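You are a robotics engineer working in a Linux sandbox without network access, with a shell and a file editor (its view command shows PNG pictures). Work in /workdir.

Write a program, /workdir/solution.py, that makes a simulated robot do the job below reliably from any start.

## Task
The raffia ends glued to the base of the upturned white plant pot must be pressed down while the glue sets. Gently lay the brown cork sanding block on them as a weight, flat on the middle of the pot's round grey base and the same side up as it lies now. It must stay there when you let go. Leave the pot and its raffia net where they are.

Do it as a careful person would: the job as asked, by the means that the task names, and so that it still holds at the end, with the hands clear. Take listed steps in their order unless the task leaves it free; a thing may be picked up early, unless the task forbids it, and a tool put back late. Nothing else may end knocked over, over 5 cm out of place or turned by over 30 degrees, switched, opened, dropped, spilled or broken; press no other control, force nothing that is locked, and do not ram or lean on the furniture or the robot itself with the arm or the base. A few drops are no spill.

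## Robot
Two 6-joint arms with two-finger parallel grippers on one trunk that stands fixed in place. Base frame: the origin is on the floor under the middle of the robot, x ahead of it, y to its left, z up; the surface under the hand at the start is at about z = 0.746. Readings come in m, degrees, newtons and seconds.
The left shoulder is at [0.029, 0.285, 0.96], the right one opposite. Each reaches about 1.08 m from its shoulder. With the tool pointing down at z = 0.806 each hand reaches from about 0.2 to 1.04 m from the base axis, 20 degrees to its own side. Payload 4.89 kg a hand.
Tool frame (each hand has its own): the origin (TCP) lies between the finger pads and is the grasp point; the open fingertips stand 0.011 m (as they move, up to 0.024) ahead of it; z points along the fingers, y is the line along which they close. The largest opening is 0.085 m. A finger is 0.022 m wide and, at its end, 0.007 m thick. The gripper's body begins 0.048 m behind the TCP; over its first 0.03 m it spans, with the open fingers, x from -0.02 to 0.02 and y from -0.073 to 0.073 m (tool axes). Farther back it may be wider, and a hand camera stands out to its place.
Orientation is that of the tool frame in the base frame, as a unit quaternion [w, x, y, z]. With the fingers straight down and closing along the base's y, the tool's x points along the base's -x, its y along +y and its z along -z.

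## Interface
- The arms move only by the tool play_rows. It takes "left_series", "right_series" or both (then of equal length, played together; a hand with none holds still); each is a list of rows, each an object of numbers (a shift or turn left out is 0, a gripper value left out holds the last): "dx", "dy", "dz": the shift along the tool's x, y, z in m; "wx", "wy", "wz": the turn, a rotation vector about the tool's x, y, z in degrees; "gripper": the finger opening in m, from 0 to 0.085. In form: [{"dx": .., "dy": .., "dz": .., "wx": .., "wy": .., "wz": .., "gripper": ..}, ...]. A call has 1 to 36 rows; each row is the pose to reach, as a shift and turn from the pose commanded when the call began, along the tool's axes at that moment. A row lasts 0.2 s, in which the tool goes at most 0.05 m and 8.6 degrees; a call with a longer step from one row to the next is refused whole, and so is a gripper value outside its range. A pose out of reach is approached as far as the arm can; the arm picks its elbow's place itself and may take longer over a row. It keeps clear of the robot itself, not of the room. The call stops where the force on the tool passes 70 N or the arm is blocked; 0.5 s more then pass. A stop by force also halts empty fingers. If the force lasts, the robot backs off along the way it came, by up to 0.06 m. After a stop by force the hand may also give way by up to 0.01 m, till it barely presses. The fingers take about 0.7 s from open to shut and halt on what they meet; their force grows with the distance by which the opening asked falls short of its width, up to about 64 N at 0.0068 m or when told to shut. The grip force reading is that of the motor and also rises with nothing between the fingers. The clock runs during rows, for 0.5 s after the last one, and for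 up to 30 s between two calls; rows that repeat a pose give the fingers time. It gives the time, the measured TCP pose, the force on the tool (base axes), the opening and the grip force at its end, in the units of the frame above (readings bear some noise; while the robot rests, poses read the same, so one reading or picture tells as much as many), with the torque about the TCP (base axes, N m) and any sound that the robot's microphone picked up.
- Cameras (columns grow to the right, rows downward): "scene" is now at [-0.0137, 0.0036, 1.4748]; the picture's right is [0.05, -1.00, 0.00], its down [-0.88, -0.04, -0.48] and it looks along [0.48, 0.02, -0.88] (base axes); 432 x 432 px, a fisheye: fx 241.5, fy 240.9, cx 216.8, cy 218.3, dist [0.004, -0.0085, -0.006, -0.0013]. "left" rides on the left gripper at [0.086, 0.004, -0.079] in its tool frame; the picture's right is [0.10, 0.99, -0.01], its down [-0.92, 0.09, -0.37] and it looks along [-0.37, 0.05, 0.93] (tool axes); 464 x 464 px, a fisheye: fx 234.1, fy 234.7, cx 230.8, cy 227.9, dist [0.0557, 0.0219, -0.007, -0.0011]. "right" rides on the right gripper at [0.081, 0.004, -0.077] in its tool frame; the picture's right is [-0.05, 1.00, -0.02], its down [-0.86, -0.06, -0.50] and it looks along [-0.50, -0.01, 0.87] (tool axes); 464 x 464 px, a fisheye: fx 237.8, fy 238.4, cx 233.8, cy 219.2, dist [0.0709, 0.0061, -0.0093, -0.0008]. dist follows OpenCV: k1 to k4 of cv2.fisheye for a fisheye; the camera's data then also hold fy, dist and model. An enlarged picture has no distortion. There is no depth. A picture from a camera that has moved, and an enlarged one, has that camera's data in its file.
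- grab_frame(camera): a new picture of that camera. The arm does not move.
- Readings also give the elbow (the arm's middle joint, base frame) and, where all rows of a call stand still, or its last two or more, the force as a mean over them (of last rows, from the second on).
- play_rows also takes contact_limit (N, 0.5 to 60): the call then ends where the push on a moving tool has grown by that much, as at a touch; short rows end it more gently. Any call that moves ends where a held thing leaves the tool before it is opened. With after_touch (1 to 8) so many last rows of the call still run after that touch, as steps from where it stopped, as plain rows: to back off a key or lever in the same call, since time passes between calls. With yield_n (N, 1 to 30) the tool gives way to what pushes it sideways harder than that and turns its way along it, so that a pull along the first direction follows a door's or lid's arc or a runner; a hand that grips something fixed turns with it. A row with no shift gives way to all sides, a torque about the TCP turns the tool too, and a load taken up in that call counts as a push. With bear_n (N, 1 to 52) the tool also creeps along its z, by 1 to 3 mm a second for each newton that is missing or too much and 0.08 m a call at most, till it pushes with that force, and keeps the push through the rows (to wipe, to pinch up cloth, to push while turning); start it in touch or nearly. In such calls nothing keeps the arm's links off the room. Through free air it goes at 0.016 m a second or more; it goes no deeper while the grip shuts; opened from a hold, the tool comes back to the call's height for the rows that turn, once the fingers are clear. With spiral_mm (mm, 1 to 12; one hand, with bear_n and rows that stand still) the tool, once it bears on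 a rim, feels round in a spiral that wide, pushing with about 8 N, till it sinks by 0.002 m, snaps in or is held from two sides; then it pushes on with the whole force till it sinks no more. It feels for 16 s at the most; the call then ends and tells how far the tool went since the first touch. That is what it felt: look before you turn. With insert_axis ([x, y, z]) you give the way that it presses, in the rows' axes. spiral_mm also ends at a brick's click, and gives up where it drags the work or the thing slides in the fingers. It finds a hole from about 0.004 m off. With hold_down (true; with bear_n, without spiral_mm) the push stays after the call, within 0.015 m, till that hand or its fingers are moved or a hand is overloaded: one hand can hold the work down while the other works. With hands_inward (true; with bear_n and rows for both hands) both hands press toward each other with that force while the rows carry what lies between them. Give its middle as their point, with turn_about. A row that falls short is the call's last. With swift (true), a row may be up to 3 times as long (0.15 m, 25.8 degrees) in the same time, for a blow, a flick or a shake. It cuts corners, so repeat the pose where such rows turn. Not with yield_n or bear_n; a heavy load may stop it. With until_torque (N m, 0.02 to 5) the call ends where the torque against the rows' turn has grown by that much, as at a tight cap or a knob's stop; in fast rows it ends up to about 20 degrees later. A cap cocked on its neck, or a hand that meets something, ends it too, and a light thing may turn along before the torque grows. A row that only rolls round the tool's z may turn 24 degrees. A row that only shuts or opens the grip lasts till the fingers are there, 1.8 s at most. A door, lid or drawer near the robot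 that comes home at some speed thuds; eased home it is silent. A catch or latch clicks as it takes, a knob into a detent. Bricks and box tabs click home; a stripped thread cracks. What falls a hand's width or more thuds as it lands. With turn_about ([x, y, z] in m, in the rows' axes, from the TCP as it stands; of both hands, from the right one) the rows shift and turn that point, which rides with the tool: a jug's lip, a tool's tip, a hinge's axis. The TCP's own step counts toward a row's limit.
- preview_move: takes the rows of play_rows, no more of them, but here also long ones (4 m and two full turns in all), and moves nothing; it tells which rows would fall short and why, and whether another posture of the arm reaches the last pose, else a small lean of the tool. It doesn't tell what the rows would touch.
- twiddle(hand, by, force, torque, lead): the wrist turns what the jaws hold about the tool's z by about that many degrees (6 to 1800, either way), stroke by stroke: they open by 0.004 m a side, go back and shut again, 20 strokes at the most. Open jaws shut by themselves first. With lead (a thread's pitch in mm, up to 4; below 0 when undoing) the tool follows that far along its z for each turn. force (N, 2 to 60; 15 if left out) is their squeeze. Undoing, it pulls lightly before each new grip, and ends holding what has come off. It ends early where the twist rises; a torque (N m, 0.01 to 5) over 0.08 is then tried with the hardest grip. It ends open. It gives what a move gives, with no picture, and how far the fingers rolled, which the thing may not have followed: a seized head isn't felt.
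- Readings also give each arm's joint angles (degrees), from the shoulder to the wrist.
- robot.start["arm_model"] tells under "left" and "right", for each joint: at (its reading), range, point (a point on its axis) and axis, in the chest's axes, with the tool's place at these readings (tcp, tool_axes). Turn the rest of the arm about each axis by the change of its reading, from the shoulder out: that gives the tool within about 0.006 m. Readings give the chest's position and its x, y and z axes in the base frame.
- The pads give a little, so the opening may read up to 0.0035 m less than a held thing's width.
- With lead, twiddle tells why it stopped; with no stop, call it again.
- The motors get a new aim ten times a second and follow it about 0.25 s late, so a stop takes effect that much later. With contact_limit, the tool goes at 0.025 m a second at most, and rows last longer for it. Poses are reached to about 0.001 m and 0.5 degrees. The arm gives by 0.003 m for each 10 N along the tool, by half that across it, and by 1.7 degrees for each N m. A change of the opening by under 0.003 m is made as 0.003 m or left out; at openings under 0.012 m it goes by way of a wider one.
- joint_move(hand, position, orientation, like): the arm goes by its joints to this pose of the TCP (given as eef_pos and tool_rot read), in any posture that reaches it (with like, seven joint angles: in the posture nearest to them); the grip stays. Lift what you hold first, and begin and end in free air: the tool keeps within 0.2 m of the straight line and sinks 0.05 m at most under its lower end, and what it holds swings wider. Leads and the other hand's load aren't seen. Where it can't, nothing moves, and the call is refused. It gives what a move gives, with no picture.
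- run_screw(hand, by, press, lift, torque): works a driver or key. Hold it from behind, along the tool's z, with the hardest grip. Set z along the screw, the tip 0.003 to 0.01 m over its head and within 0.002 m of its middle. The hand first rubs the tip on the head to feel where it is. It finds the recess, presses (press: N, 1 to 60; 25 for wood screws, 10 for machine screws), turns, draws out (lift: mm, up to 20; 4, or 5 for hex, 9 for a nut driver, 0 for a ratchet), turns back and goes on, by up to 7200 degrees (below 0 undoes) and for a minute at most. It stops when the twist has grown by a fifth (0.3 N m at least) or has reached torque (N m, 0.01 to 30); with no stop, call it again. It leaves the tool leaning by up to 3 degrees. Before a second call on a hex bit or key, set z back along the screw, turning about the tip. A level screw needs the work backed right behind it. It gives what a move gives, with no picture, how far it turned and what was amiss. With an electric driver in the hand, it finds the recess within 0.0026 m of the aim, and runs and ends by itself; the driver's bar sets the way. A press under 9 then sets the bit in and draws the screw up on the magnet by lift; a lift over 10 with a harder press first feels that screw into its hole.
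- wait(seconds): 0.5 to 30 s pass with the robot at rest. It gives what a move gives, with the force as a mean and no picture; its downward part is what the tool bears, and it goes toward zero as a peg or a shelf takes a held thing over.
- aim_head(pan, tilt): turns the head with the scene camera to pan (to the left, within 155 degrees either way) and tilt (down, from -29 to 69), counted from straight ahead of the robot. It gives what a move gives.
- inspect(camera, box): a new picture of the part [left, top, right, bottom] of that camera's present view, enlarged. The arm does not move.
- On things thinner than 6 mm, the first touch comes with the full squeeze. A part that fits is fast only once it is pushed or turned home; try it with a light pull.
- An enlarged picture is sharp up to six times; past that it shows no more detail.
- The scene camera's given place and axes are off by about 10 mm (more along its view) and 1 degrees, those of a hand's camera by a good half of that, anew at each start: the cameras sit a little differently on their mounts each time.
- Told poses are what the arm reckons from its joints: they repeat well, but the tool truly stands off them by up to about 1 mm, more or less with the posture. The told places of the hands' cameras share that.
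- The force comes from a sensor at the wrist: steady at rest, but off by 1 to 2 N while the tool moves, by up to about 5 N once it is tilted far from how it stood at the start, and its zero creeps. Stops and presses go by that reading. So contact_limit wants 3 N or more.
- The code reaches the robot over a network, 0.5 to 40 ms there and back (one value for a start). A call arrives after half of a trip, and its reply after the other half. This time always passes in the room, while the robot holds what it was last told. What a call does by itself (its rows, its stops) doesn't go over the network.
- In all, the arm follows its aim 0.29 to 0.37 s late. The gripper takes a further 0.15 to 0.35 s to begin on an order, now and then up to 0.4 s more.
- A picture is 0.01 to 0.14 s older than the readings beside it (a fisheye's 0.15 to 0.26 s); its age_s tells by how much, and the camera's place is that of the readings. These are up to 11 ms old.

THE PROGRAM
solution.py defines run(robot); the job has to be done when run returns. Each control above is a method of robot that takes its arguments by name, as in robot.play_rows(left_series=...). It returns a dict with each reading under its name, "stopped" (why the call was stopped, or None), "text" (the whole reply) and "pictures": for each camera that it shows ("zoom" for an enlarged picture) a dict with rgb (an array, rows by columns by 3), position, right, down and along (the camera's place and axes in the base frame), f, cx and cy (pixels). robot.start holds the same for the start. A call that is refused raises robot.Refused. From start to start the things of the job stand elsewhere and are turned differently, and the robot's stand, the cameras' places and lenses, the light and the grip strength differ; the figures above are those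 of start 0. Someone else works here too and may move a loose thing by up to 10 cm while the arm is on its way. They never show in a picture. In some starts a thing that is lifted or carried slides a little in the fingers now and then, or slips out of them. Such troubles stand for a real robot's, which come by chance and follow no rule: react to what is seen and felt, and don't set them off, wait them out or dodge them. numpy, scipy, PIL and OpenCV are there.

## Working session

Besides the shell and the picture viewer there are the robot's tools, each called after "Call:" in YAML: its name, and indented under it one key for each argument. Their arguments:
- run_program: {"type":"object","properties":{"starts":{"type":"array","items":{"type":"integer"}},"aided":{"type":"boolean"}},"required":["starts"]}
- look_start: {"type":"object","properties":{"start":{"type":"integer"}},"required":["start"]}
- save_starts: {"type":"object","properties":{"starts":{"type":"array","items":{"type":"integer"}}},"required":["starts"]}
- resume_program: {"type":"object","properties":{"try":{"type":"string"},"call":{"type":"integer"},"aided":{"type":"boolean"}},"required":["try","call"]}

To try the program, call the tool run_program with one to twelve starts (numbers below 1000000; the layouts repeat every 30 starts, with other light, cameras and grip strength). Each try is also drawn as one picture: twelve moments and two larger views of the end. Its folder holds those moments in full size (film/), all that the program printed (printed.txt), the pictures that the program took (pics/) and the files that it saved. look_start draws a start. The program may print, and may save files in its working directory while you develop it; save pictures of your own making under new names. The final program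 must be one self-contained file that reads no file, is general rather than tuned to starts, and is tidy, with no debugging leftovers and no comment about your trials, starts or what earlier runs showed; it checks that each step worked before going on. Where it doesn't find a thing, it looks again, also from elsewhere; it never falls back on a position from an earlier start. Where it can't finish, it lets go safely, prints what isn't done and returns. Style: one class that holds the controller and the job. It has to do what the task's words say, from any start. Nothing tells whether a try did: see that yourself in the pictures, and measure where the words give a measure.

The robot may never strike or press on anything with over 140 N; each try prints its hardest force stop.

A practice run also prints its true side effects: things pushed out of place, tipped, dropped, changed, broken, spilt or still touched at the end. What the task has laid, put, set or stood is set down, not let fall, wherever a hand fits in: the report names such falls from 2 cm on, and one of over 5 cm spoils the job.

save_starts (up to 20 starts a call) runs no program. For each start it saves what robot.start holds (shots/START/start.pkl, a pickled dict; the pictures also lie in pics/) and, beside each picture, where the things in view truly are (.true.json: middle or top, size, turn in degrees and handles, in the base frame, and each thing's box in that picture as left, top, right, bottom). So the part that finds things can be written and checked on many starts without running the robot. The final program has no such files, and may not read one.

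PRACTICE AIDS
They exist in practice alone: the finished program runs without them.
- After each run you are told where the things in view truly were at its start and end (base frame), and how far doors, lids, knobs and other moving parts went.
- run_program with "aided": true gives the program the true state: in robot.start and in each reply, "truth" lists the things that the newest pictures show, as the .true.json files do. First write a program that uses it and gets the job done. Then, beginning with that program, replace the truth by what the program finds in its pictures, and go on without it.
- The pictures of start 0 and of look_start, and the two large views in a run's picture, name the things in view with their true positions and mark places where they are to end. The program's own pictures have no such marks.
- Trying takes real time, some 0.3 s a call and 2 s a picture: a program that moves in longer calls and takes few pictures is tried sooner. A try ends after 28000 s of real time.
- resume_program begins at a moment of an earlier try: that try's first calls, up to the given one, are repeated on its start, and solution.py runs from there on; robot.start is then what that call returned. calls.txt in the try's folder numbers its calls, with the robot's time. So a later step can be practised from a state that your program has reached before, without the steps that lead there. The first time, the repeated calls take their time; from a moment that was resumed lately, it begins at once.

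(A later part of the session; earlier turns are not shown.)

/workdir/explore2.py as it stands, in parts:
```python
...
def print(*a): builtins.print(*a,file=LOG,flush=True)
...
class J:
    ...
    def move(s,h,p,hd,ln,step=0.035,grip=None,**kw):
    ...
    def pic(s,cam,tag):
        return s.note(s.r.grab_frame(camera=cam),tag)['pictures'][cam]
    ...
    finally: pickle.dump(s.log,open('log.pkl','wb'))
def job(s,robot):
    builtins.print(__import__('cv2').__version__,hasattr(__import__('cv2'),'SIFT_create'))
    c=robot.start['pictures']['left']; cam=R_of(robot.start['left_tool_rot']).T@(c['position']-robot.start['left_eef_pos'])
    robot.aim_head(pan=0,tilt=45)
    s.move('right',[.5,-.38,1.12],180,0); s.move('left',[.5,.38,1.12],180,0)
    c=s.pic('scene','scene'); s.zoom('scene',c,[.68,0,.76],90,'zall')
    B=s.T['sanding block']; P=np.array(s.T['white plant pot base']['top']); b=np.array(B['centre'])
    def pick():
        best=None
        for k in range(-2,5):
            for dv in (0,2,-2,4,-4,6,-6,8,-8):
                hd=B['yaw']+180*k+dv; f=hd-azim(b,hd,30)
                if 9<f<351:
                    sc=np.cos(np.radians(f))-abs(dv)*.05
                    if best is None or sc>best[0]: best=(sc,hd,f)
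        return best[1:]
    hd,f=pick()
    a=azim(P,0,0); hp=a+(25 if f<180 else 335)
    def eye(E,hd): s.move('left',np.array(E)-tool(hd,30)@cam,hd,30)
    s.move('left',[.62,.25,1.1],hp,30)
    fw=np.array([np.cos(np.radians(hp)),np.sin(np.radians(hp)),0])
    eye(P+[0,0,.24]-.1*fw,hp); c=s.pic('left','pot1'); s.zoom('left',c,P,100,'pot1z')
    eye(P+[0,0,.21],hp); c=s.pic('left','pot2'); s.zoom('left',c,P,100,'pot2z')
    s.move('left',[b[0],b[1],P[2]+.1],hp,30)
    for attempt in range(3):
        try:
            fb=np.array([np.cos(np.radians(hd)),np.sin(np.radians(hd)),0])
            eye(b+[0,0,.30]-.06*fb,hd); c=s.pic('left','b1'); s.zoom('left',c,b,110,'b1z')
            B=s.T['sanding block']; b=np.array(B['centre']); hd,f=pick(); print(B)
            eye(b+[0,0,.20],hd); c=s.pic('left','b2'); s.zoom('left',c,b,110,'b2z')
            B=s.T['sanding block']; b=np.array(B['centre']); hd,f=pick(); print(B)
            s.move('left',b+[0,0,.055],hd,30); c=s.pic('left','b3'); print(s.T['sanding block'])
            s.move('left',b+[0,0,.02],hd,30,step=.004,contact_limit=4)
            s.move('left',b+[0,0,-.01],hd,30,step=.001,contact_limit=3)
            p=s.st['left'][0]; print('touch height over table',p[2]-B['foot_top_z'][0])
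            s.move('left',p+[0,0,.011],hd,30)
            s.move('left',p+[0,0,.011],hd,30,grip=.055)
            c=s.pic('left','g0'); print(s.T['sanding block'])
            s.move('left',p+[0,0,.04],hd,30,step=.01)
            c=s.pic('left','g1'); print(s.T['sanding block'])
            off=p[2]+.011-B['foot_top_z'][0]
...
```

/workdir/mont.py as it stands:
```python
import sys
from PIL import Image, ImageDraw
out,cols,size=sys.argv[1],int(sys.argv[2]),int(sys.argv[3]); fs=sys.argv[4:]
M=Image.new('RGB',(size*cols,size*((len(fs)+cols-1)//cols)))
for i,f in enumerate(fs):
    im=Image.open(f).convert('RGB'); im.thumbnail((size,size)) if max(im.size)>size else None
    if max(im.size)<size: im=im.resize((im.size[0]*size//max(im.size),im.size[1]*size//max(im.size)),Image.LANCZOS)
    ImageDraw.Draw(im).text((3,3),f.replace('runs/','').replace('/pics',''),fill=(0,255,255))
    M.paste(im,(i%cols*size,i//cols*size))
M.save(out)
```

```bash
cd /workdir; for s in 6 10; do grep  '^move' runs/004_start$s/out.txt | cut -c1-260 | sed -n 1,6p; echo; done; python3 - <<'E'
import pickle,glob
L=pickle.load(open('runs/004_start6/log.pkl','rb'))
m=[r for t,r in L if t=='move']
print(m[5]['text']); print([k for k in m[5]])
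E
for s in 2 3 4 9 12 13 14; do grep -h 'stopped in\|touch height' runs/004_start$s/out.txt | cut -c1-90; done
python3 mont.py m.png 4 432 $(for s in 2 3 4 9 12 13 14; do ls runs/004_start$s/pics/*zoom.png | tail -1; ls runs/004_start$s/pics/*left.png | tail -1; done)
```

```text
move right [ 0.5  -0.38  1.12] 180 0 -> [0.4999, -0.3799, 1.1195] 0.26 [-12.6, -9.7, 0.0, 102.3, 92.7, 89.8, -12.6] None [0.0, 0.1, 0.2] [0.0, 0.0, -0.01] 0.0853 0.1 [] 3.1
move left [0.5  0.38 1.12] 180 0 -> [0.5, 0.38, 1.1198] 0.26 [-12.6, -9.6, 0.0, 102.1, 92.5, 89.8, -12.6] None [-0.2, -0.6, -0.1] [0.1, -0.05, 0.02] 0.0853 0.1 [] 4.3
move left [0.62 0.25 1.1 ] 327.4 30 -> [0.6195, 0.2496, 1.1004] 0.2 [-3.6, -1.9, 0.0, 109.3, 132.2, 72.9, 147.4] None [-0.2, -0.1, 1.0] [0.05, 0.09, -0.01] 0.0853 0.1 [] 10.2
move left [0.7869 0.246  1.0488] 327.4 30 -> [0.787, 0.2457, 1.0492] 0.33 [-2.3, 22.5, 0.0, 87.7, 135.3, 73.3, 148.5] None [0.0, -0.2, 0.9] [0.03, 0.09, -0.03] 0.0853 0.1 [] 11.8
move left [0.8711 0.1921 1.0188] 327.4 30 -> [0.8704, 0.1927, 1.0191] 0.2 [2.2, 36.3, 0.0, 71.3, 133.9, 75.3, 152.8] None [-0.1, -0.6, 0.1] [0.04, 0.03, 0.0] 0.0853 0.0 [] 13.9
move left [ 0.65  -0.176  1.02 ] 327.4 30 -> [0.7016, -0.0891, 1.0206] 0.8 [28.3, 33.0, 0.0, 77.2, 140.0, 87.6, 175.5] None [0.0, 0.3, 0.6] [-0.02, 0.1, -0.06] 0.0853 0.1 [] 16.7

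move right [ 0.5  -0.38  1.12] 180 0 -> [0.4999, -0.3805, 1.12] 0.26 [-12.6, -9.7, 0.0, 102.2, 92.6, 89.9, -12.6] None [0.0, 0.1, -0.6] [-0.01, 0.01, 0.0] 0.0851 0.0 [] 2.7
move left [0.5  0.38 1.12] 180 0 -> [0.5, 0.3797, 1.1199] 0.26 [-12.5, -9.6, 0.0, 102.1, 92.6, 89.8, -12.6] None [0.7, 0.1, 0.3] [0.02, 0.09, 0.01] 0.0851 0.1 [] 4.8
move left [0.62 0.25 1.1 ] 321.8 30 -> [0.6199, 0.2498, 1.1006] 0.18 [-4.9, -1.6, 0.0, 108.4, 129.5, 69.9, 140.9] None [0.1, 0.0, 0.0] [-0.03, 0.01, 0.0] 0.0851 0.0 [] 10.5
move left [0.7592 0.1736 1.0431] 321.8 30 -> [0.7591, 0.173, 1.0427] 0.43 [3.5, 22.0, 0.0, 89.5, 136.6, 73.4, 148.9] None [0.2, 0.0, -0.4] [-0.05, 0.0, -0.03] 0.0851 0.0 [] 12.2
move left [0.8378 0.1118 1.0131] 321.8 30 -> [0.8375, 0.1114, 1.0135] 0.37 [8.2, 35.8, 0.0, 72.9, 135.0, 75.4, 153.2] None [0.5, 0.0, 0.1] [-0.04, 0.06, -0.04] 0.0851 0.0 [] 13.6
move left [ 0.469 -0.147  1.012] 321.8 30 -> [0.555, -0.0861, 1.0123] 0.93 [33.8, 19.5, 0.0, 99.4, 149.0, 87.5, 175.4] None [0.8, -0.2, 0.0] [0.02, 0.11, -0.04] 0.0851 0.0 [] 16.5

time_s: 16.7
left_eef_pos: [0.7016, -0.0891, 1.0206]
left_tool_rot: [0.073, 0.925, -0.278, 0.247]
left_contact_force: [0.0, 0.3, 0.6]
left_wrist_torque: [-0.02, 0.1, -0.06]
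left_finger_gap: 0.0853
left_finger_force: 0.1
left_joint angles: [28.3, 33.0, 0.0, 77.2, 140.0, 87.6, 175.5]
left_elbow: [0.2609, 0.3039, 1.3159]
left hand out of reach, approached as far as the arm can: row 11 (row 11: joint 6 at its end (1 is at the shoulder); short by 0.035 m and 1.0 degrees)
right_eef_pos: [0.4999, -0.3798, 1.1198]
right_tool_rot: [0.0, 0.0, 1.0, 0.0]
right_contact_force: [-0.3, -0.7, 0.3]
right_wrist_torque: [0.1, -0.05, -0.01]
right_finger_gap: 0.0853
right_finger_force: 0.1
right_joint angles: [-12.4, -9.6, 0.0, 102.1, 92.5, 90.0, -12.5]
right_elbow: [-0.008, -0.3981, 1.379]
left joints allow a turn about the tool's z of: [350.0, 0.0]
chest position: [-0.0, -0.0001, 0.9601]
chest axes: [[1.0, -0.0001, 0.0], [0.0001, 1.0, -0.0001], [0.0, 0.0001, 1.0]]
head pan, tilt: [-0.1, 45.1]
['stopped', 'text', 'time_s', 'left_eef_pos', 'left_tool_rot', 'left_contact_force', 'left_wrist_torque', 'left_finger_gap', 'left_finger_force', 'left_joint angles', 'left_elbow', 'left hand out of reach, approached as far as the arm can', 'right_eef_pos', 'right_tool_rot', 'right_contact_force', 'right_wrist_torque', 'right_finger_gap', 'right_finger_force', 'right_joint angles', 'right_elbow', "left joints allow a turn about the tool's z of", 'chest position', 'chest axes', 'head pan, tilt', 'truth', 'pictures']
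move left [0.597 0.141 0.761] 69.0 30 -> [0.5968, 0.1409, 0.7696] 0.23 [26.2, 39.3, 0.0, 1
touch height over table 0.013599999999999945
move left [0.924  0.057  0.9356] 10.4 30 -> [0.9237, 0.0574, 0.9611] 0.21 [18.1, 56.1, 0.0
move left [0.518 0.184 0.765] 25.0 30 -> [0.5176, 0.1839, 0.7748] 0.13 [22.2, 31.5, 0.0, 1
touch height over table 0.014800000000000035
move left [0.893  0.127  0.9418] 14.3 30 -> [0.8933, 0.127, 0.962] 0.17 [14.4, 47.3, 0.0, 
move left [0.579 0.2   0.76 ] 5.0 30 -> [0.5792, 0.2, 0.7705] 0.14 [13.1, 34.9, 0.0, 128.8
touch height over table 0.015499999999999958
move left [0.875  0.111  0.9375] 13.1 30 -> [0.8749, 0.1118, 0.9568] 0.19 [15.7, 45.8, 0.0
move left [0.514 0.066 0.75 ] -12.0 30 -> [0.5141, 0.0661, 0.7595] 0.2 [27.8, 37.2, 0.0, 1
touch height over table 0.014499999999999957
move left [0.865  0.034  0.9265] 8.0 30 -> [0.8653, 0.0343, 0.9467] 0.28 [20.7, 49.5, 0.0,
move left [ 0.756 -0.021  0.754] 284.0 30 -> [0.7556, -0.0217, 0.7636] 0.24 [15.5, 53.9, 0
touch height over table 0.014599999999999946
move left [0.889  0.215  0.9306] 330.1 30 -> [0.8891, 0.2151, 0.9493] 0.44 [0.9, 41.4, 0.0
move left [ 0.441 -0.132  0.76 ] -8.0 30 -> [0.4401, -0.1321, 0.7696] 0.25 [51.1, 42.0, 0.
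touch height over table 0.014599999999999946
move left [ 0.885  -0.009   0.9366] 5.8 30 -> [0.8864, -0.0085, 0.956] 0.27 [22.7, 55.1, 0
move left [ 0.528 -0.098  0.755] 40.0 30 -> [0.5279, -0.0983, 0.7655] 0.33 [46.9, 47.4, 0.
touch height over table 0.015499999999999958
move left [0.89   0.067  0.9325] 10.5 30 -> [0.8901, 0.0672, 0.9524] 0.1 [18.2, 50.5, 0.0,
```

View /workdir/m.png

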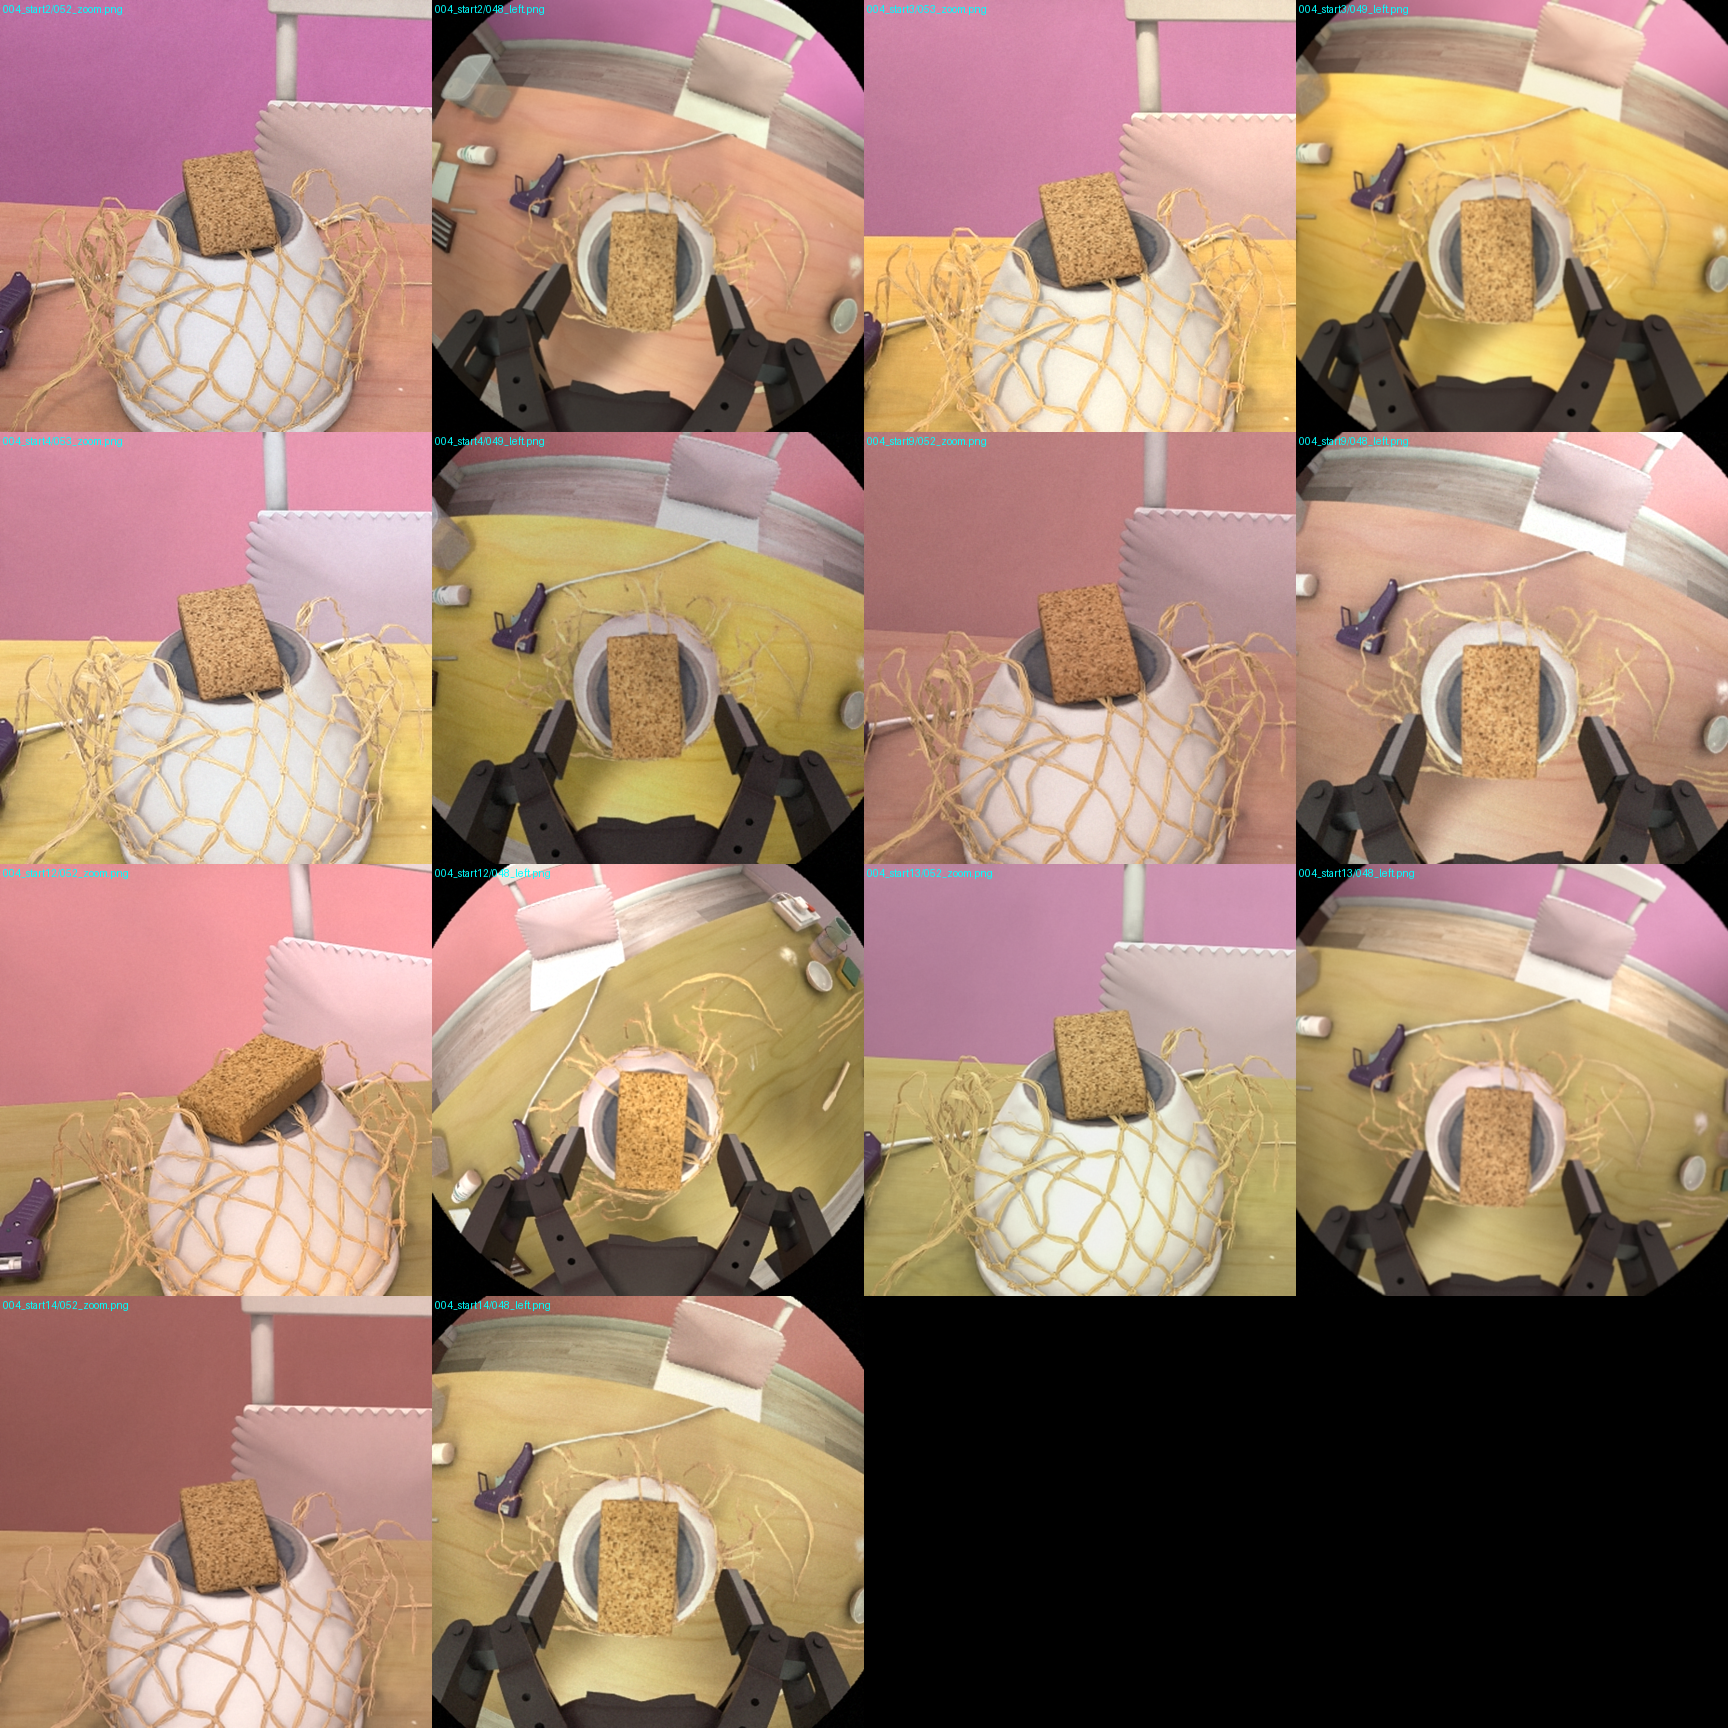

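```bash
cd /workdir; python3 - <<'E'
src=open('explore2.py').read()
src=src[:src.index("def job(s,robot):")]+'''
def job(s,robot):
    s.move('right',[.55,-.25,1.12],180,0)
    B=s.T['sanding block']; P=np.array(s.T['white plant pot base']['top']); b=np.array(B['centre'])
    hd=B['yaw']%180+180; ln=0
    s.move('left',b+[0,0,.2],hd-180,ln); s.pic('left','b'); b=np.array(s.T['sanding block']['centre'])
    hd-=180
    s.move('left',b+[0,0,.01],hd,ln,step=.015)
    s.move('left',b+[0,0,.01],hd,ln,grip=.055)
    s.move('left',b+[0,0,.25],hd,ln,step=.02)
    s.move('left',[.6,.12,1.15],270,75)
    s.move('right',[.6,-.1,.95],270,-80)
    s.pic('right','under')
    s.move('right',[.55,-.25,1.12],180,0)
    s.move('left',P+[-.1,0,.1],180,0)
    for hp in range(180,360,15):
        hp-=90
        s.move('left',P+[0,0,.07],hp,0)
        s.move('left',P+[0,0,.042],hp,0,step=.01)
        s.move('left',P+[0,0,.02],hp,0,step=.001,contact_limit=3)
        p=s.st['left'][0]
        s.move('left',p,hp,0,grip=.08)
        s.move('left',p+[0,0,.14],hp,0,step=.02)
        s.T.pop('sanding block',None)
        s.pic('left','e')
        if 'sanding block' not in s.T: s.pic('right','e')
        if 'sanding block' not in s.T: s.pic('scene','e')
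        t=s.T.get('sanding block',{})
        builtins.print(hp-180,round(p[2]-P[2],4),t.get('centre'),t.get('yaw'),t.get('tilt'),t.get('foot_top_z'))
        s.move('left',P+[0,0,.03],hp,0,step=.02)
        s.move('left',P+[0,0,.03],hp,0,grip=.055)
        s.move('left',P+[0,0,.07],hp,0,step=.01)
'''
open('solution.py','w').write(src)
E
```

```text
(no output)
```

Call:
run_program:
  starts: [7]
  aided: true

```text
start 7: the program crashed; ended at 13 s after 6 calls; force stops 0; side effects: sanding block was let fall 4 cm into its place; picture: runs/005_start7/film.png
truly, at the start (base frame, m): sanding block middle [0.635, -0.09, 0.769], turned -21.0 degrees; white plant pot base top [0.84, 0.2, 0.925], turned -84.0 degrees; wooden pressing stick middle [0.707, -0.266, 0.76], turned 95.0 degrees; raffia tail middle [0.763, 0.198, 0.872]; raffia tail middle [0.755, 0.235, 0.861]; raffia tail middle [0.738, 0.274, 0.845]; raffia tail middle [0.765, 0.2, 0.869]; raffia tail middle [0.781, 0.269, 0.874]; raffia tail middle [0.78, 0.183, 0.876]; raffia tail middle [0.764, 0.286, 0.854]; spare raffia strand middle [0.778, -0.365, 0.755]; art brush middle [0.719, -0.435, 0.759], turned 119.0 degrees; raffia tail middle [0.821, 0.178, 0.885]; spare raffia strand middle [0.8, -0.382, 0.755]; raffia tail middle [0.791, 0.125, 0.859]; raffia tail middle [0.793, 0.303, 0.838]
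truly, at the end (base frame, m): sanding block middle [0.639, -0.084, 0.769], turned -28.0 degrees; white plant pot base top [0.84, 0.2, 0.925], turned -84.0 degrees; wooden pressing stick middle [0.707, -0.266, 0.76], turned 95.0 degrees; raffia tail middle [0.82, 0.096, 0.845]; raffia tail middle [0.791, 0.125, 0.859]; raffia tail middle [0.81, 0.134, 0.869]; raffia tail middle [0.78, 0.183, 0.876]; raffia tail middle [0.763, 0.198, 0.872]; raffia tail middle [0.887, 0.096, 0.851]; raffia tail middle [0.882, 0.104, 0.849]; raffia tail middle [0.765, 0.2, 0.869]; short raffia strand middle [0.924, -0.054, 0.756]; raffia tail middle [0.905, 0.068, 0.837]; raffia tail middle [0.821, 0.178, 0.885]; spare raffia strand middle [0.778, -0.365, 0.755]; raffia tail middle [0.868, 0.152, 0.88]
Traceback (most recent call last):
  File "solution.py", line 52, in run
    try: job(s,robot)
         ~~~^^^^^^^^^
  File "solution.py", line 63, in job
    s.move('left',b+[0,0,.25],hd,ln,step=.02)
    ~~~~~~^^^^^^^^^^^^^^^^^^^^^^^^^^^^^^^^^^^
  File "solution.py", line 38, in move
    if rep['stopped'] and 'left the tool' in rep['stopped']: raise Slip()
                                                             ^^^^^^^^^^^^
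<run_path>.Slip
```

```bash
cd /workdir; cut -c1-300 runs/005_start7/out.txt | grep ^move; python3 - <<'E'
src=open('solution.py').read()
a=src.index("    s.move('left',b+[0,0,.01],hd,ln,step=.015)"); b=src.index("    s.move('left',[.6,.12,1.15],270,75)")
src=src[:a]+'''    for k in range(4):
        try:
            s.move('left',b+[0,0,.01],hd,ln,step=.015,grip=.085)
            s.move('left',b+[0,0,.01],hd,ln,grip=.055)
            s.move('left',b+[0,0,.25],hd,ln,step=.02); break
        except Slip:
            builtins.print('slip',s.st['left'])
            s.move('left',b+[0,0,.2],hd,ln,grip=.085); s.pic('left','b'); B=s.T['sanding block']; b=np.array(B['centre']); hd=B['yaw']%180
'''+src[b:]
open('solution.py','w').write(src)
E
```

```text
move right [ 0.55 -0.25  1.12] 180 0 -> [0.5497, -0.2503, 1.1203] 0.16 [4.1, 1.2, 0.0, 92.1, 93.4, 90.0, 4.1] None [-0.2, 0.4, -0.6] [-0.06, -0.02, 0.0] 0.0853 0.0 [] 1.4
move left [ 0.635 -0.09   0.969] 159.0 0 -> [0.6348, -0.0902, 0.97] 0.44 [31.5, 39.9, 0.0, 60.9, 100.5, 89.9, 10.7] None [0.1, 0.1, 0.4] [-0.01, 0.02, -0.02] 0.0853 0.0 [] 5.2
move left [ 0.635 -0.09   0.779] 159.0 0 -> [0.634, -0.0903, 0.7793] 0.44 [31.6, 50.2, 0.0, 72.2, 122.2, 89.9, 10.8] None [-0.4, 0.2, 0.2] [-0.03, -0.06, -0.01] 0.0853 0.1 [] 9.3
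move left [ 0.635 -0.09   0.779] 159.0 0 -> [0.634, -0.0903, 0.7795] 0.44 [31.6, 50.2, 0.0, 72.2, 122.2, 89.9, 10.8] None [-0.5, 0.0, 0.1] [0.0, -0.07, -0.01] 0.0619 18.2 [] 11.4
move left [ 0.635 -0.09   1.019] 159.0 0 -> [0.6338, -0.09, 0.8766] 0.37 [31.5, 43.7, 0.0, 68.4, 112.0, 89.9, 10.7] stopped in row 6 (left hand): the held thing left the tool; the commanded pose is now the measured one [-1.0, 0.1, -0.1] [-0.01, -0.11, -0.02] 0.0551 0.1 [] 13.0
```

Call:
run_program:
  starts: [7]
  aided: true

```text
start 7: the program crashed; ended at 15 s after 7 calls; force stops 0; side effects: none; picture: runs/006_start7/film.png
truly, at the start (base frame, m): sanding block middle [0.635, -0.09, 0.769], turned -21.0 degrees; white plant pot base top [0.84, 0.2, 0.925], turned -84.0 degrees; wooden pressing stick middle [0.707, -0.266, 0.76], turned 95.0 degrees; raffia tail middle [0.763, 0.198, 0.872]; raffia tail middle [0.755, 0.235, 0.861]; raffia tail middle [0.738, 0.274, 0.845]; raffia tail middle [0.765, 0.2, 0.869]; raffia tail middle [0.781, 0.269, 0.874]; raffia tail middle [0.78, 0.183, 0.876]; raffia tail middle [0.764, 0.286, 0.854]; spare raffia strand middle [0.778, -0.365, 0.755]; art brush middle [0.719, -0.435, 0.759], turned 119.0 degrees; raffia tail middle [0.821, 0.178, 0.885]; spare raffia strand middle [0.8, -0.382, 0.755]; raffia tail middle [0.791, 0.125, 0.859]; raffia tail middle [0.793, 0.303, 0.838]
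truly, at the end (base frame, m): sanding block middle [0.641, -0.099, 0.769], turned 58.0 degrees; white plant pot base top [0.84, 0.2, 0.925], turned -84.0 degrees; raffia tail middle [0.791, 0.125, 0.859]; raffia tail middle [0.81, 0.134, 0.869]; raffia tail middle [0.82, 0.096, 0.845]; raffia tail middle [0.78, 0.183, 0.876]; raffia tail middle [0.763, 0.198, 0.872]; raffia tail middle [0.765, 0.2, 0.869]; raffia tail middle [0.821, 0.178, 0.885]; raffia tail middle [0.868, 0.152, 0.88]; raffia tail middle [0.887, 0.096, 0.851]; raffia tail middle [0.882, 0.104, 0.849]; raffia tail middle [0.755, 0.235, 0.861]; raffia tail middle [0.905, 0.068, 0.837]; raffia tail middle [0.908, 0.115, 0.857]; wooden pressing stick middle [0.707, -0.266, 0.76], turned 95.0 degrees
Traceback (most recent call last):
  File "solution.py", line 52, in run
    try: job(s,robot)
         ~~~^^^^^^^^^
  File "solution.py", line 69, in job
    s.move('left',[.6,.12,1.15],270,75)
    ~~~~~~^^^^^^^^^^^^^^^^^^^^^^^^^^^^^
  File "solution.py", line 38, in move
    if rep['stopped'] and 'left the tool' in rep['stopped']: raise Slip()
                                                             ^^^^^^^^^^^^
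<run_path>.Slip
```

```bash
cd /workdir; cut -c1-300 runs/006_start7/out.txt | grep ^move | tail -3; python3 - <<'E'
import pickle,glob
for f in sorted(glob.glob('runs/004*/log.pkl')):
    L=pickle.load(open(f,'rb'))
    print(f,[(r['left_finger_gap'],r['left_finger_force']) for t,r in L if t=='move' and r['left_finger_force']>2][::3])
src=open('solution.py').read()
open('solution.py','w').write(src.replace('grip=.055','grip=0.0'))
E
```

```text
move left [ 0.635 -0.09   0.779] 159.0 0 -> [0.6345, -0.0903, 0.7788] 0.26 [31.5, 50.3, 0.0, 72.2, 122.3, 89.8, 10.5] None [-0.8, 0.0, 0.2] [0.01, -0.12, 0.0] 0.0619 18.5 [] 9.8
move left [ 0.635 -0.09   1.019] 159.0 0 -> [0.6346, -0.09, 1.0184] 0.34 [31.5, 38.8, 0.0, 55.6, 94.2, 89.8, 10.4] None [-0.7, -0.4, -0.7] [0.05, -0.09, -0.02] 0.0619 18.1 [] 13.0
move left [0.6  0.12 1.15] 270 75 -> [0.6268, -0.0427, 1.0491] 100.43 [25.8, 42.1, 0.0, 43.4, 70.8, 81.5, 28.7] stopped in row 7 (left hand): the held thing left the tool; the commanded pose is now the measured one [-0.8, -0.5, -0.8] [0.06, -0.06, -0.06] 0.0551 0.1 [] 14.7
runs/004_start10/log.pkl []
runs/004_start12/log.pkl [(0.0621, 56.9), (0.0621, 56.2), (0.0621, 57.3)]
runs/004_start13/log.pkl [(0.0619, 22.3), (0.0619, 22.7), (0.0619, 23.1)]
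runs/004_start14/log.pkl [(0.062, 23.3), (0.062, 22.6), (0.062, 23.3)]
runs/004_start2/log.pkl [(0.0622, 27.7), (0.0622, 28.1), (0.0622, 28.0)]
runs/004_start3/log.pkl [(0.062, 53.3), (0.062, 53.4), (0.062, 53.1)]
runs/004_start4/log.pkl [(0.062, 33.5), (0.062, 33.5), (0.062, 33.6)]
runs/004_start6/log.pkl []
runs/004_start9/log.pkl [(0.0619, 19.5), (0.0619, 19.4), (0.0619, 19.6)]
```

Call:
run_program:
  starts: [7]
  aided: true

```text
start 7: the program ran to its end; ended at 230 s after 139 calls; force stops 0; side effects: sanding block is still touched; picture: runs/007_start7/film.png
truly, at the start (base frame, m): sanding block middle [0.635, -0.09, 0.769], turned -21.0 degrees; white plant pot base top [0.84, 0.2, 0.925], turned -84.0 degrees; wooden pressing stick middle [0.707, -0.266, 0.76], turned 95.0 degrees; raffia tail middle [0.763, 0.198, 0.872]; raffia tail middle [0.755, 0.235, 0.861]; raffia tail middle [0.738, 0.274, 0.845]; raffia tail middle [0.765, 0.2, 0.869]; raffia tail middle [0.781, 0.269, 0.874]; raffia tail middle [0.78, 0.183, 0.876]; raffia tail middle [0.764, 0.286, 0.854]; spare raffia strand middle [0.778, -0.365, 0.755]; art brush middle [0.719, -0.435, 0.759], turned 119.0 degrees; raffia tail middle [0.821, 0.178, 0.885]; spare raffia strand middle [0.8, -0.382, 0.755]; raffia tail middle [0.791, 0.125, 0.859]; raffia tail middle [0.793, 0.303, 0.838]
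truly, at the end (base frame, m): sanding block middle [0.84, 0.2, 0.985], turned 75.0 degrees; white plant pot base top [0.84, 0.2, 0.925], turned -84.0 degrees; raffia tail middle [0.821, 0.178, 0.885]; raffia tail middle [0.867, 0.152, 0.881]; raffia tail middle [0.78, 0.183, 0.875]; raffia tail middle [0.81, 0.134, 0.869]; raffia tail middle [0.762, 0.198, 0.871]; raffia tail middle [0.764, 0.2, 0.868]; raffia tail middle [0.78, 0.269, 0.873]; white plant pot middle [0.84, 0.2, 0.841], turned -84.0 degrees; raffia tail middle [0.912, 0.152, 0.859]; raffia tail middle [0.79, 0.125, 0.859]; raffia tail middle [0.934, 0.203, 0.86]; raffia tail middle [0.754, 0.236, 0.86]; raffia tail middle [0.908, 0.115, 0.857]; raffia tail middle [0.945, 0.214, 0.851]
slip (array([ 0.6343, -0.0901,  0.8814]), 159.0, 0)
slip (array([ 0.6401, -0.0908,  0.9042]), 159.0, 0)
-90 0.0397 None None None None
-75 0.0399 None None None None
-60 0.0301 None None None None
-45 0.035 [0.841, 0.199, 0.944] -45.0 1 [0.928, 0.96]
-30 0.03 [0.841, 0.199, 0.944] -30.0 1 [0.928, 0.96]
-15 0.0419 None None None None
0 0.0342 None None None None
15 0.0341 [0.841, 0.201, 0.945] 15.0 3 [0.928, 0.962]
30 0.03 [0.841, 0.201, 0.945] 31.0 3 [0.928, 0.963]
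45 0.0297 [0.841, 0.201, 0.945] 45.0 2 [0.928, 0.963]
60 0.0338 [0.841, 0.201, 0.945] 60.0 2 [0.928, 0.962]
75 0.0302 [0.839, 0.2, 0.945] 75.0 2 [0.928, 0.963]
```

```bash
cd /workdir; grep ^move runs/007_start7/out.txt | sed 's/stopped in row/row/; s/the force on the tool changed.*got//' | cut -c1-250 | sed -n '3,48p' | awk '{print}' | cut -c6-; python3 mont.py m.png 4 432 $(ls runs/007_start7/pics/*.png | sed -n '5,16p')
```

```text
left [ 0.635 -0.09   0.779] 159.0 0 -> [0.6348, -0.0902, 0.7785] 0.37 [31.4, 50.2, 0.0, 72.4, 122.5, 89.7, 10.7] None [0.0, -0.2, -0.7] [0.01, 0.0, -0.01] 0.0853 0.1 [] 9.1
left [ 0.635 -0.09   0.779] 159.0 0 -> [0.6347, -0.0904, 0.7788] 0.37 [31.5, 50.2, 0.0, 72.3, 122.5, 89.7, 10.7] None [-0.7, 0.0, 0.0] [0.01, -0.11, 0.0] 0.0619 30.8 [] 11.3
left [ 0.635 -0.09   1.019] 159.0 0 -> [0.6343, -0.0901, 0.8814] 0.37 [31.5, 43.5, 0.0, 68.2, 111.6, 89.8, 10.7] row 6 (left hand): the held thing left the tool; the commanded pose is now the measured one [-0.5, 0.0, -0.1] [0.01, -0.06, -0.03] 0
left [ 0.635 -0.09   0.969] 159.0 0 -> [0.6347, -0.0898, 0.9689] 0.28 [31.6, 39.9, 0.0, 61.1, 100.8, 90.1, 10.8] None [-0.4, 0.4, -0.3] [-0.06, -0.06, -0.02] 0.0847 0.1 [] 14.6
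left [ 0.64  -0.091  0.779] 159.0 0 -> [0.6391, -0.0908, 0.7789] 0.29 [31.4, 50.6, 0.0, 71.5, 122.1, 89.9, 10.6] None [-0.2, 0.0, 0.1] [-0.01, -0.04, 0.01] 0.0847 0.0 [] 17.9
left [ 0.64  -0.091  0.779] 159.0 0 -> [0.639, -0.0907, 0.7789] 0.35 [31.4, 50.6, 0.0, 71.6, 122.2, 89.8, 10.6] None [-0.4, 0.1, 0.1] [-0.03, -0.07, -0.01] 0.0619 30.2 [] 19.9
left [ 0.64  -0.091  1.019] 159.0 0 -> [0.6401, -0.0908, 0.9042] 0.3 [31.3, 43.1, 0.0, 65.4, 108.3, 89.9, 10.5] row 7 (left hand): the held thing left the tool; the commanded pose is now the measured one [-0.3, -0.1, 0.4] [0.02, -0.06, -0.02] 0.
left [ 0.64  -0.091  0.969] 159.0 0 -> [0.6405, -0.0907, 0.9683] 0.19 [31.4, 40.6, 0.0, 60.0, 100.6, 90.0, 10.6] None [-0.3, -0.1, -0.8] [0.01, -0.05, -0.02] 0.0853 0.1 [] 23.7
left [ 0.642 -0.096  0.779] 147.0 0 -> [0.6419, -0.0962, 0.7784] 0.49 [31.6, 51.5, 0.0, 69.7, 120.8, 89.8, -1.3] None [-0.4, -0.4, 0.5] [0.06, -0.07, -0.01] 0.0853 0.0 [] 27.0
left [ 0.642 -0.096  0.779] 147.0 0 -> [0.642, -0.096, 0.7791] 0.52 [31.6, 51.5, 0.0, 69.7, 120.7, 89.8, -1.3] None [-0.4, -0.6, -0.1] [0.08, -0.07, -0.01] 0.0619 30.8 [] 28.8
left [ 0.642 -0.096  1.019] 147.0 0 -> [0.6425, -0.0957, 1.0194] 0.34 [31.5, 40.5, 0.0, 52.6, 92.9, 89.8, -1.3] None [-0.3, -0.2, 0.4] [0.02, -0.05, -0.03] 0.0619 30.5 [] 32.0
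left [0.6  0.12 1.15] 270 75 -> [0.6005, 0.1203, 1.1501] 0.37 [-7.3, 8.8, 0.0, 99.9, 83.7, 16.4, 64.0] None [-1.9, 1.2, -9.2] [-1.28, -0.04, 0.21] 0.0619 29.9 [] 38.4
right [ 0.6  -0.1   0.95] 270 -80 -> [0.5998, -0.0992, 0.9497] 0.51 [-5.6, 26.6, 0.0, 113.6, 111.2, 11.0, -119.5] None [-1.2, -3.4, 3.1] [-0.4, 0.0, -0.21] 0.0853 0.2 [] 44.0
right [ 0.55 -0.25  1.12] 180 0 -> [0.5499, -0.2498, 1.1206] 0.26 [4.1, 1.2, 0.0, 92.2, 93.5, 89.9, 4.1] None [-0.2, 0.6, -0.4] [-0.07, -0.03, -0.01] 0.0853 0.0 [] 49.6
left [0.74  0.2   1.025] 180 0 -> [0.7397, 0.1999, 1.0245] 0.43 [7.1, 30.4, 0.0, 68.4, 98.6, 90.0, 7.5] None [-0.7, -0.4, -0.6] [0.06, -0.1, -0.01] 0.0619 30.9 [] 55.0
left [0.84  0.2   0.995] 90 0 -> [0.8399, 0.2007, 0.9937] 0.53 [6.2, 46.6, 0.0, 45.7, 92.0, 90.0, -83.5] None [0.0, -0.3, 0.4] [0.04, 0.0, -0.02] 0.0619 30.8 [] 58.2
left [0.84  0.2   0.967] 90 0 -> [0.8399, 0.2005, 0.966] 0.58 [6.2, 47.0, 0.0, 49.1, 95.7, 90.0, -83.4] None [0.3, 0.2, -0.6] [-0.05, 0.06, -0.01] 0.0619 30.6 [] 59.4
left [0.84  0.2   0.945] 90 0 -> [0.8401, 0.2007, 0.9647] 0.64 [6.1, 47.0, 0.0, 49.2, 95.8, 89.9, -83.4] row 5 (left hand):  [0.0, -0.7, 1.4] [0.07, 0.02, -0.02] 0.0619 31.0 [] 60.9
left [0.8401 0.2007 0.9647] 90 0 -> [0.8401, 0.2007, 0.9643] 0.58 [6.1, 47.0, 0.0, 49.2, 95.9, 89.9, -83.4] None [-0.4, -0.2, 0.2] [0.02, -0.06, -0.02] 0.0799 0.0 [] 62.1
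left [0.8401 0.2007 1.1047] 90 0 -> [0.84, 0.2006, 1.104] 0.64 [6.2, 49.8, 0.0, 23.5, 73.0, 89.9, -83.4] None [0.5, 0.1, -0.7] [-0.01, 0.06, -0.02] 0.0799 0.0 [] 64.3
left [0.84  0.2   0.955] 90 0 -> [0.8395, 0.2007, 0.9547] 0.58 [6.2, 47.2, 0.0, 50.3, 97.1, 89.9, -83.4] None [-0.4, 0.1, 0.2] [0.0, -0.07, 0.0] 0.0799 0.0 [] 66.6
left [0.84  0.2   0.955] 90 0 -> [0.8395, 0.2006, 0.9549] 0.53 [6.2, 47.2, 0.0, 50.3, 97.1, 89.9, -83.6] None [0.3, 0.0, -0.2] [0.01, 0.03, 0.0] 0.0626 30.6 [] 68.5
left [0.84  0.2   0.995] 90 0 -> [0.8395, 0.2005, 0.9944] 0.53 [6.2, 46.6, 0.0, 45.6, 91.8, 89.9, -83.6] None [-0.2, 0.1, -1.2] [-0.02, -0.02, -0.02] 0.0619 30.2 [] 70.2
left [0.84  0.2   0.995] 105 0 -> [0.8396, 0.2007, 0.9949] 0.42 [6.1, 46.5, 0.0, 45.6, 91.8, 89.8, -68.9] None [0.6, 0.3, -1.1] [-0.04, 0.07, -0.02] 0.0619 30.3 [] 71.3
left [0.84  0.2   0.967] 105 0 -> [0.8396, 0.2004, 0.967] 0.44 [6.2, 46.9, 0.0, 49.1, 95.6, 89.8, -68.9] None [0.2, 0.0, -0.2] [-0.01, 0.03, -0.01] 0.0619 30.2 [] 72.5
left [0.84  0.2   0.945] 105 0 -> [0.84, 0.2004, 0.9649] 0.44 [6.1, 47.0, 0.0, 49.3, 95.9, 89.8, -68.9] row 5 (left hand):  [0.1, 0.4, 0.3] [-0.08, -0.01, -0.01] 0.0619 30.3 [] 74.0
left [0.84   0.2004 0.9649] 105 0 -> [0.84, 0.2003, 0.9648] 0.52 [6.1, 47.0, 0.0, 49.3, 95.9, 89.8, -68.4] None [0.1, -0.1, 0.1] [0.01, 0.0, -0.01] 0.0799 0.1 [] 75.2
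left [0.84   0.2004 1.1049] 105 0 -> [0.8398, 0.2002, 1.1052] 0.52 [6.2, 49.8, 0.0, 23.3, 72.8, 89.8, -68.4] None [0.1, -0.3, -0.9] [0.04, 0.01, -0.03] 0.0799 0.0 [] 77.4
left [0.84  0.2   0.955] 105 0 -> [0.8397, 0.2002, 0.9551] 0.52 [6.2, 47.2, 0.0, 50.3, 97.1, 89.8, -68.4] None [0.0, -0.2, -0.1] [0.05, 0.0, -0.01] 0.0799 0.0 [] 79.7
left [0.84  0.2   0.955] 105 0 -> [0.8397, 0.2002, 0.9552] 0.52 [6.2, 47.1, 0.0, 50.4, 97.2, 89.8, -68.4] None [0.0, -0.4, 0.1] [0.08, 0.01, -0.01] 0.0619 30.7 [] 81.7
left [0.84  0.2   0.995] 105 0 -> [0.8395, 0.2, 0.9953] 0.52 [6.2, 46.5, 0.0, 45.6, 91.8, 89.8, -68.4] None [0.0, 0.5, -0.9] [-0.05, 0.01, -0.04] 0.0619 30.4 [] 83.3
left [0.84  0.2   0.995] 120 0 -> [0.8395, 0.1999, 0.9948] 0.42 [6.2, 46.5, 0.0, 45.8, 92.0, 89.7, -53.8] None [0.2, -0.2, -0.8] [0.04, 0.04, -0.04] 0.0619 30.6 [] 84.5
left [0.84  0.2   0.967] 120 0 -> [0.8395, 0.1998, 0.9672] 0.41 [6.2, 46.9, 0.0, 49.1, 95.7, 89.7, -53.9] None [-0.5, 0.0, -0.3] [0.0, -0.07, -0.01] 0.0619 30.7 [] 85.7
left [0.84  0.2   0.945] 120 0 -> [0.8394, 0.1998, 0.9551] 0.41 [6.2, 47.1, 0.0, 50.4, 97.2, 89.8, -53.8] row 16 (left hand):  [-0.1, 0.4, 0.6] [-0.04, -0.02, -0.01] 0.0619 30.8 [] 89.4
left [0.8394 0.1998 0.9551] 120 0 -> [0.8394, 0.1998, 0.9551] 0.41 [6.2, 47.1, 0.0, 50.4, 97.2, 89.8, -53.8] None [0.1, 0.4, 0.2] [-0.04, 0.01, -0.01] 0.0799 0.1 [] 90.8
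left [0.8394 0.1998 1.0951] 120 0 -> [0.8398, 0.1998, 1.0946] 0.41 [6.2, 49.0, 0.0, 26.5, 75.2, 89.8, -53.8] None [0.2, 0.0, -0.3] [0.01, 0.02, -0.04] 0.0799 0.0 [] 93.0
left [0.84  0.2   0.955] 120 0 -> [0.8396, 0.1995, 0.9554] 0.41 [6.2, 47.2, 0.0, 50.3, 97.2, 89.8, -53.8] None [0.2, 0.1, -0.3] [-0.03, 0.02, -0.01] 0.0799 0.1 [] 95.3
left [0.84  0.2   0.955] 120 0 -> [0.8395, 0.1995, 0.955] 0.41 [6.2, 47.2, 0.0, 50.4, 97.2, 89.8, -53.9] None [0.1, -0.2, 0.0] [0.01, 0.02, -0.01] 0.0619 30.4 [] 97.1
left [0.84  0.2   0.995] 120 0 -> [0.84, 0.1995, 0.995] 0.41 [6.2, 46.6, 0.0, 45.5, 91.8, 89.8, -53.8] None [0.2, -0.4, -0.5] [0.06, 0.02, -0.02] 0.0619 30.4 [] 98.7
left [0.84  0.2   0.995] 135 0 -> [0.8401, 0.1996, 0.9955] 0.47 [6.2, 46.6, 0.0, 45.5, 91.8, 89.7, -38.7] None [0.0, 0.6, -0.6] [-0.09, -0.01, -0.03] 0.0619 30.8 [] 99.9
left [0.84  0.2   0.967] 135 0 -> [0.8401, 0.1999, 0.967] 0.42 [6.2, 46.9, 0.0, 49.0, 95.6, 89.7, -38.7] None [-0.4, 0.1, 0.3] [-0.01, -0.05, -0.01] 0.0619 30.6 [] 101.1
left [0.84  0.2   0.945] 135 0 -> [0.8401, 0.1995, 0.96] 0.27 [6.2, 46.9, 0.0, 50.3, 97.2, 89.7, -38.7] row 11 (left hand):  [-0.1, 0.0, 0.8] [0.01, -0.02, -0.02] 0.0619 30.7 [] 103.8
left [0.8401 0.1995 0.96  ] 135 0 -> [0.8401, 0.1994, 0.9599] 0.27 [6.3, 47.1, 0.0, 49.8, 96.7, 90.1, -38.6] None [0.3, -0.8, 0.4] [0.11, 0.03, -0.01] 0.0799 0.0 [] 105.0
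left [0.8401 0.1995 1.1   ] 135 0 -> [0.8403, 0.1996, 1.0994] 0.27 [6.3, 49.5, 0.0, 24.9, 74.2, 90.1, -38.6] None [0.6, 0.7, -0.6] [-0.1, 0.07, -0.04] 0.0799 0.0 [] 107.2
left [0.84  0.2   0.955] 135 0 -> [0.8401, 0.2003, 0.9546] 0.27 [6.3, 47.2, 0.0, 50.4, 97.3, 90.1, -38.6] None [0.3, 0.0, 0.8] [0.0, 0.03, -0.02] 0.0799 0.1 [] 109.4
left [0.84  0.2   0.955] 135 0 -> [0.8401, 0.2002, 0.9547] 0.27 [6.3, 47.1, 0.0, 50.5, 97.4, 90.1, -38.6] None [0.4, 0.4, 0.6] [-0.05, 0.03, -0.02] 0.0619 30.6 [] 111.4
```

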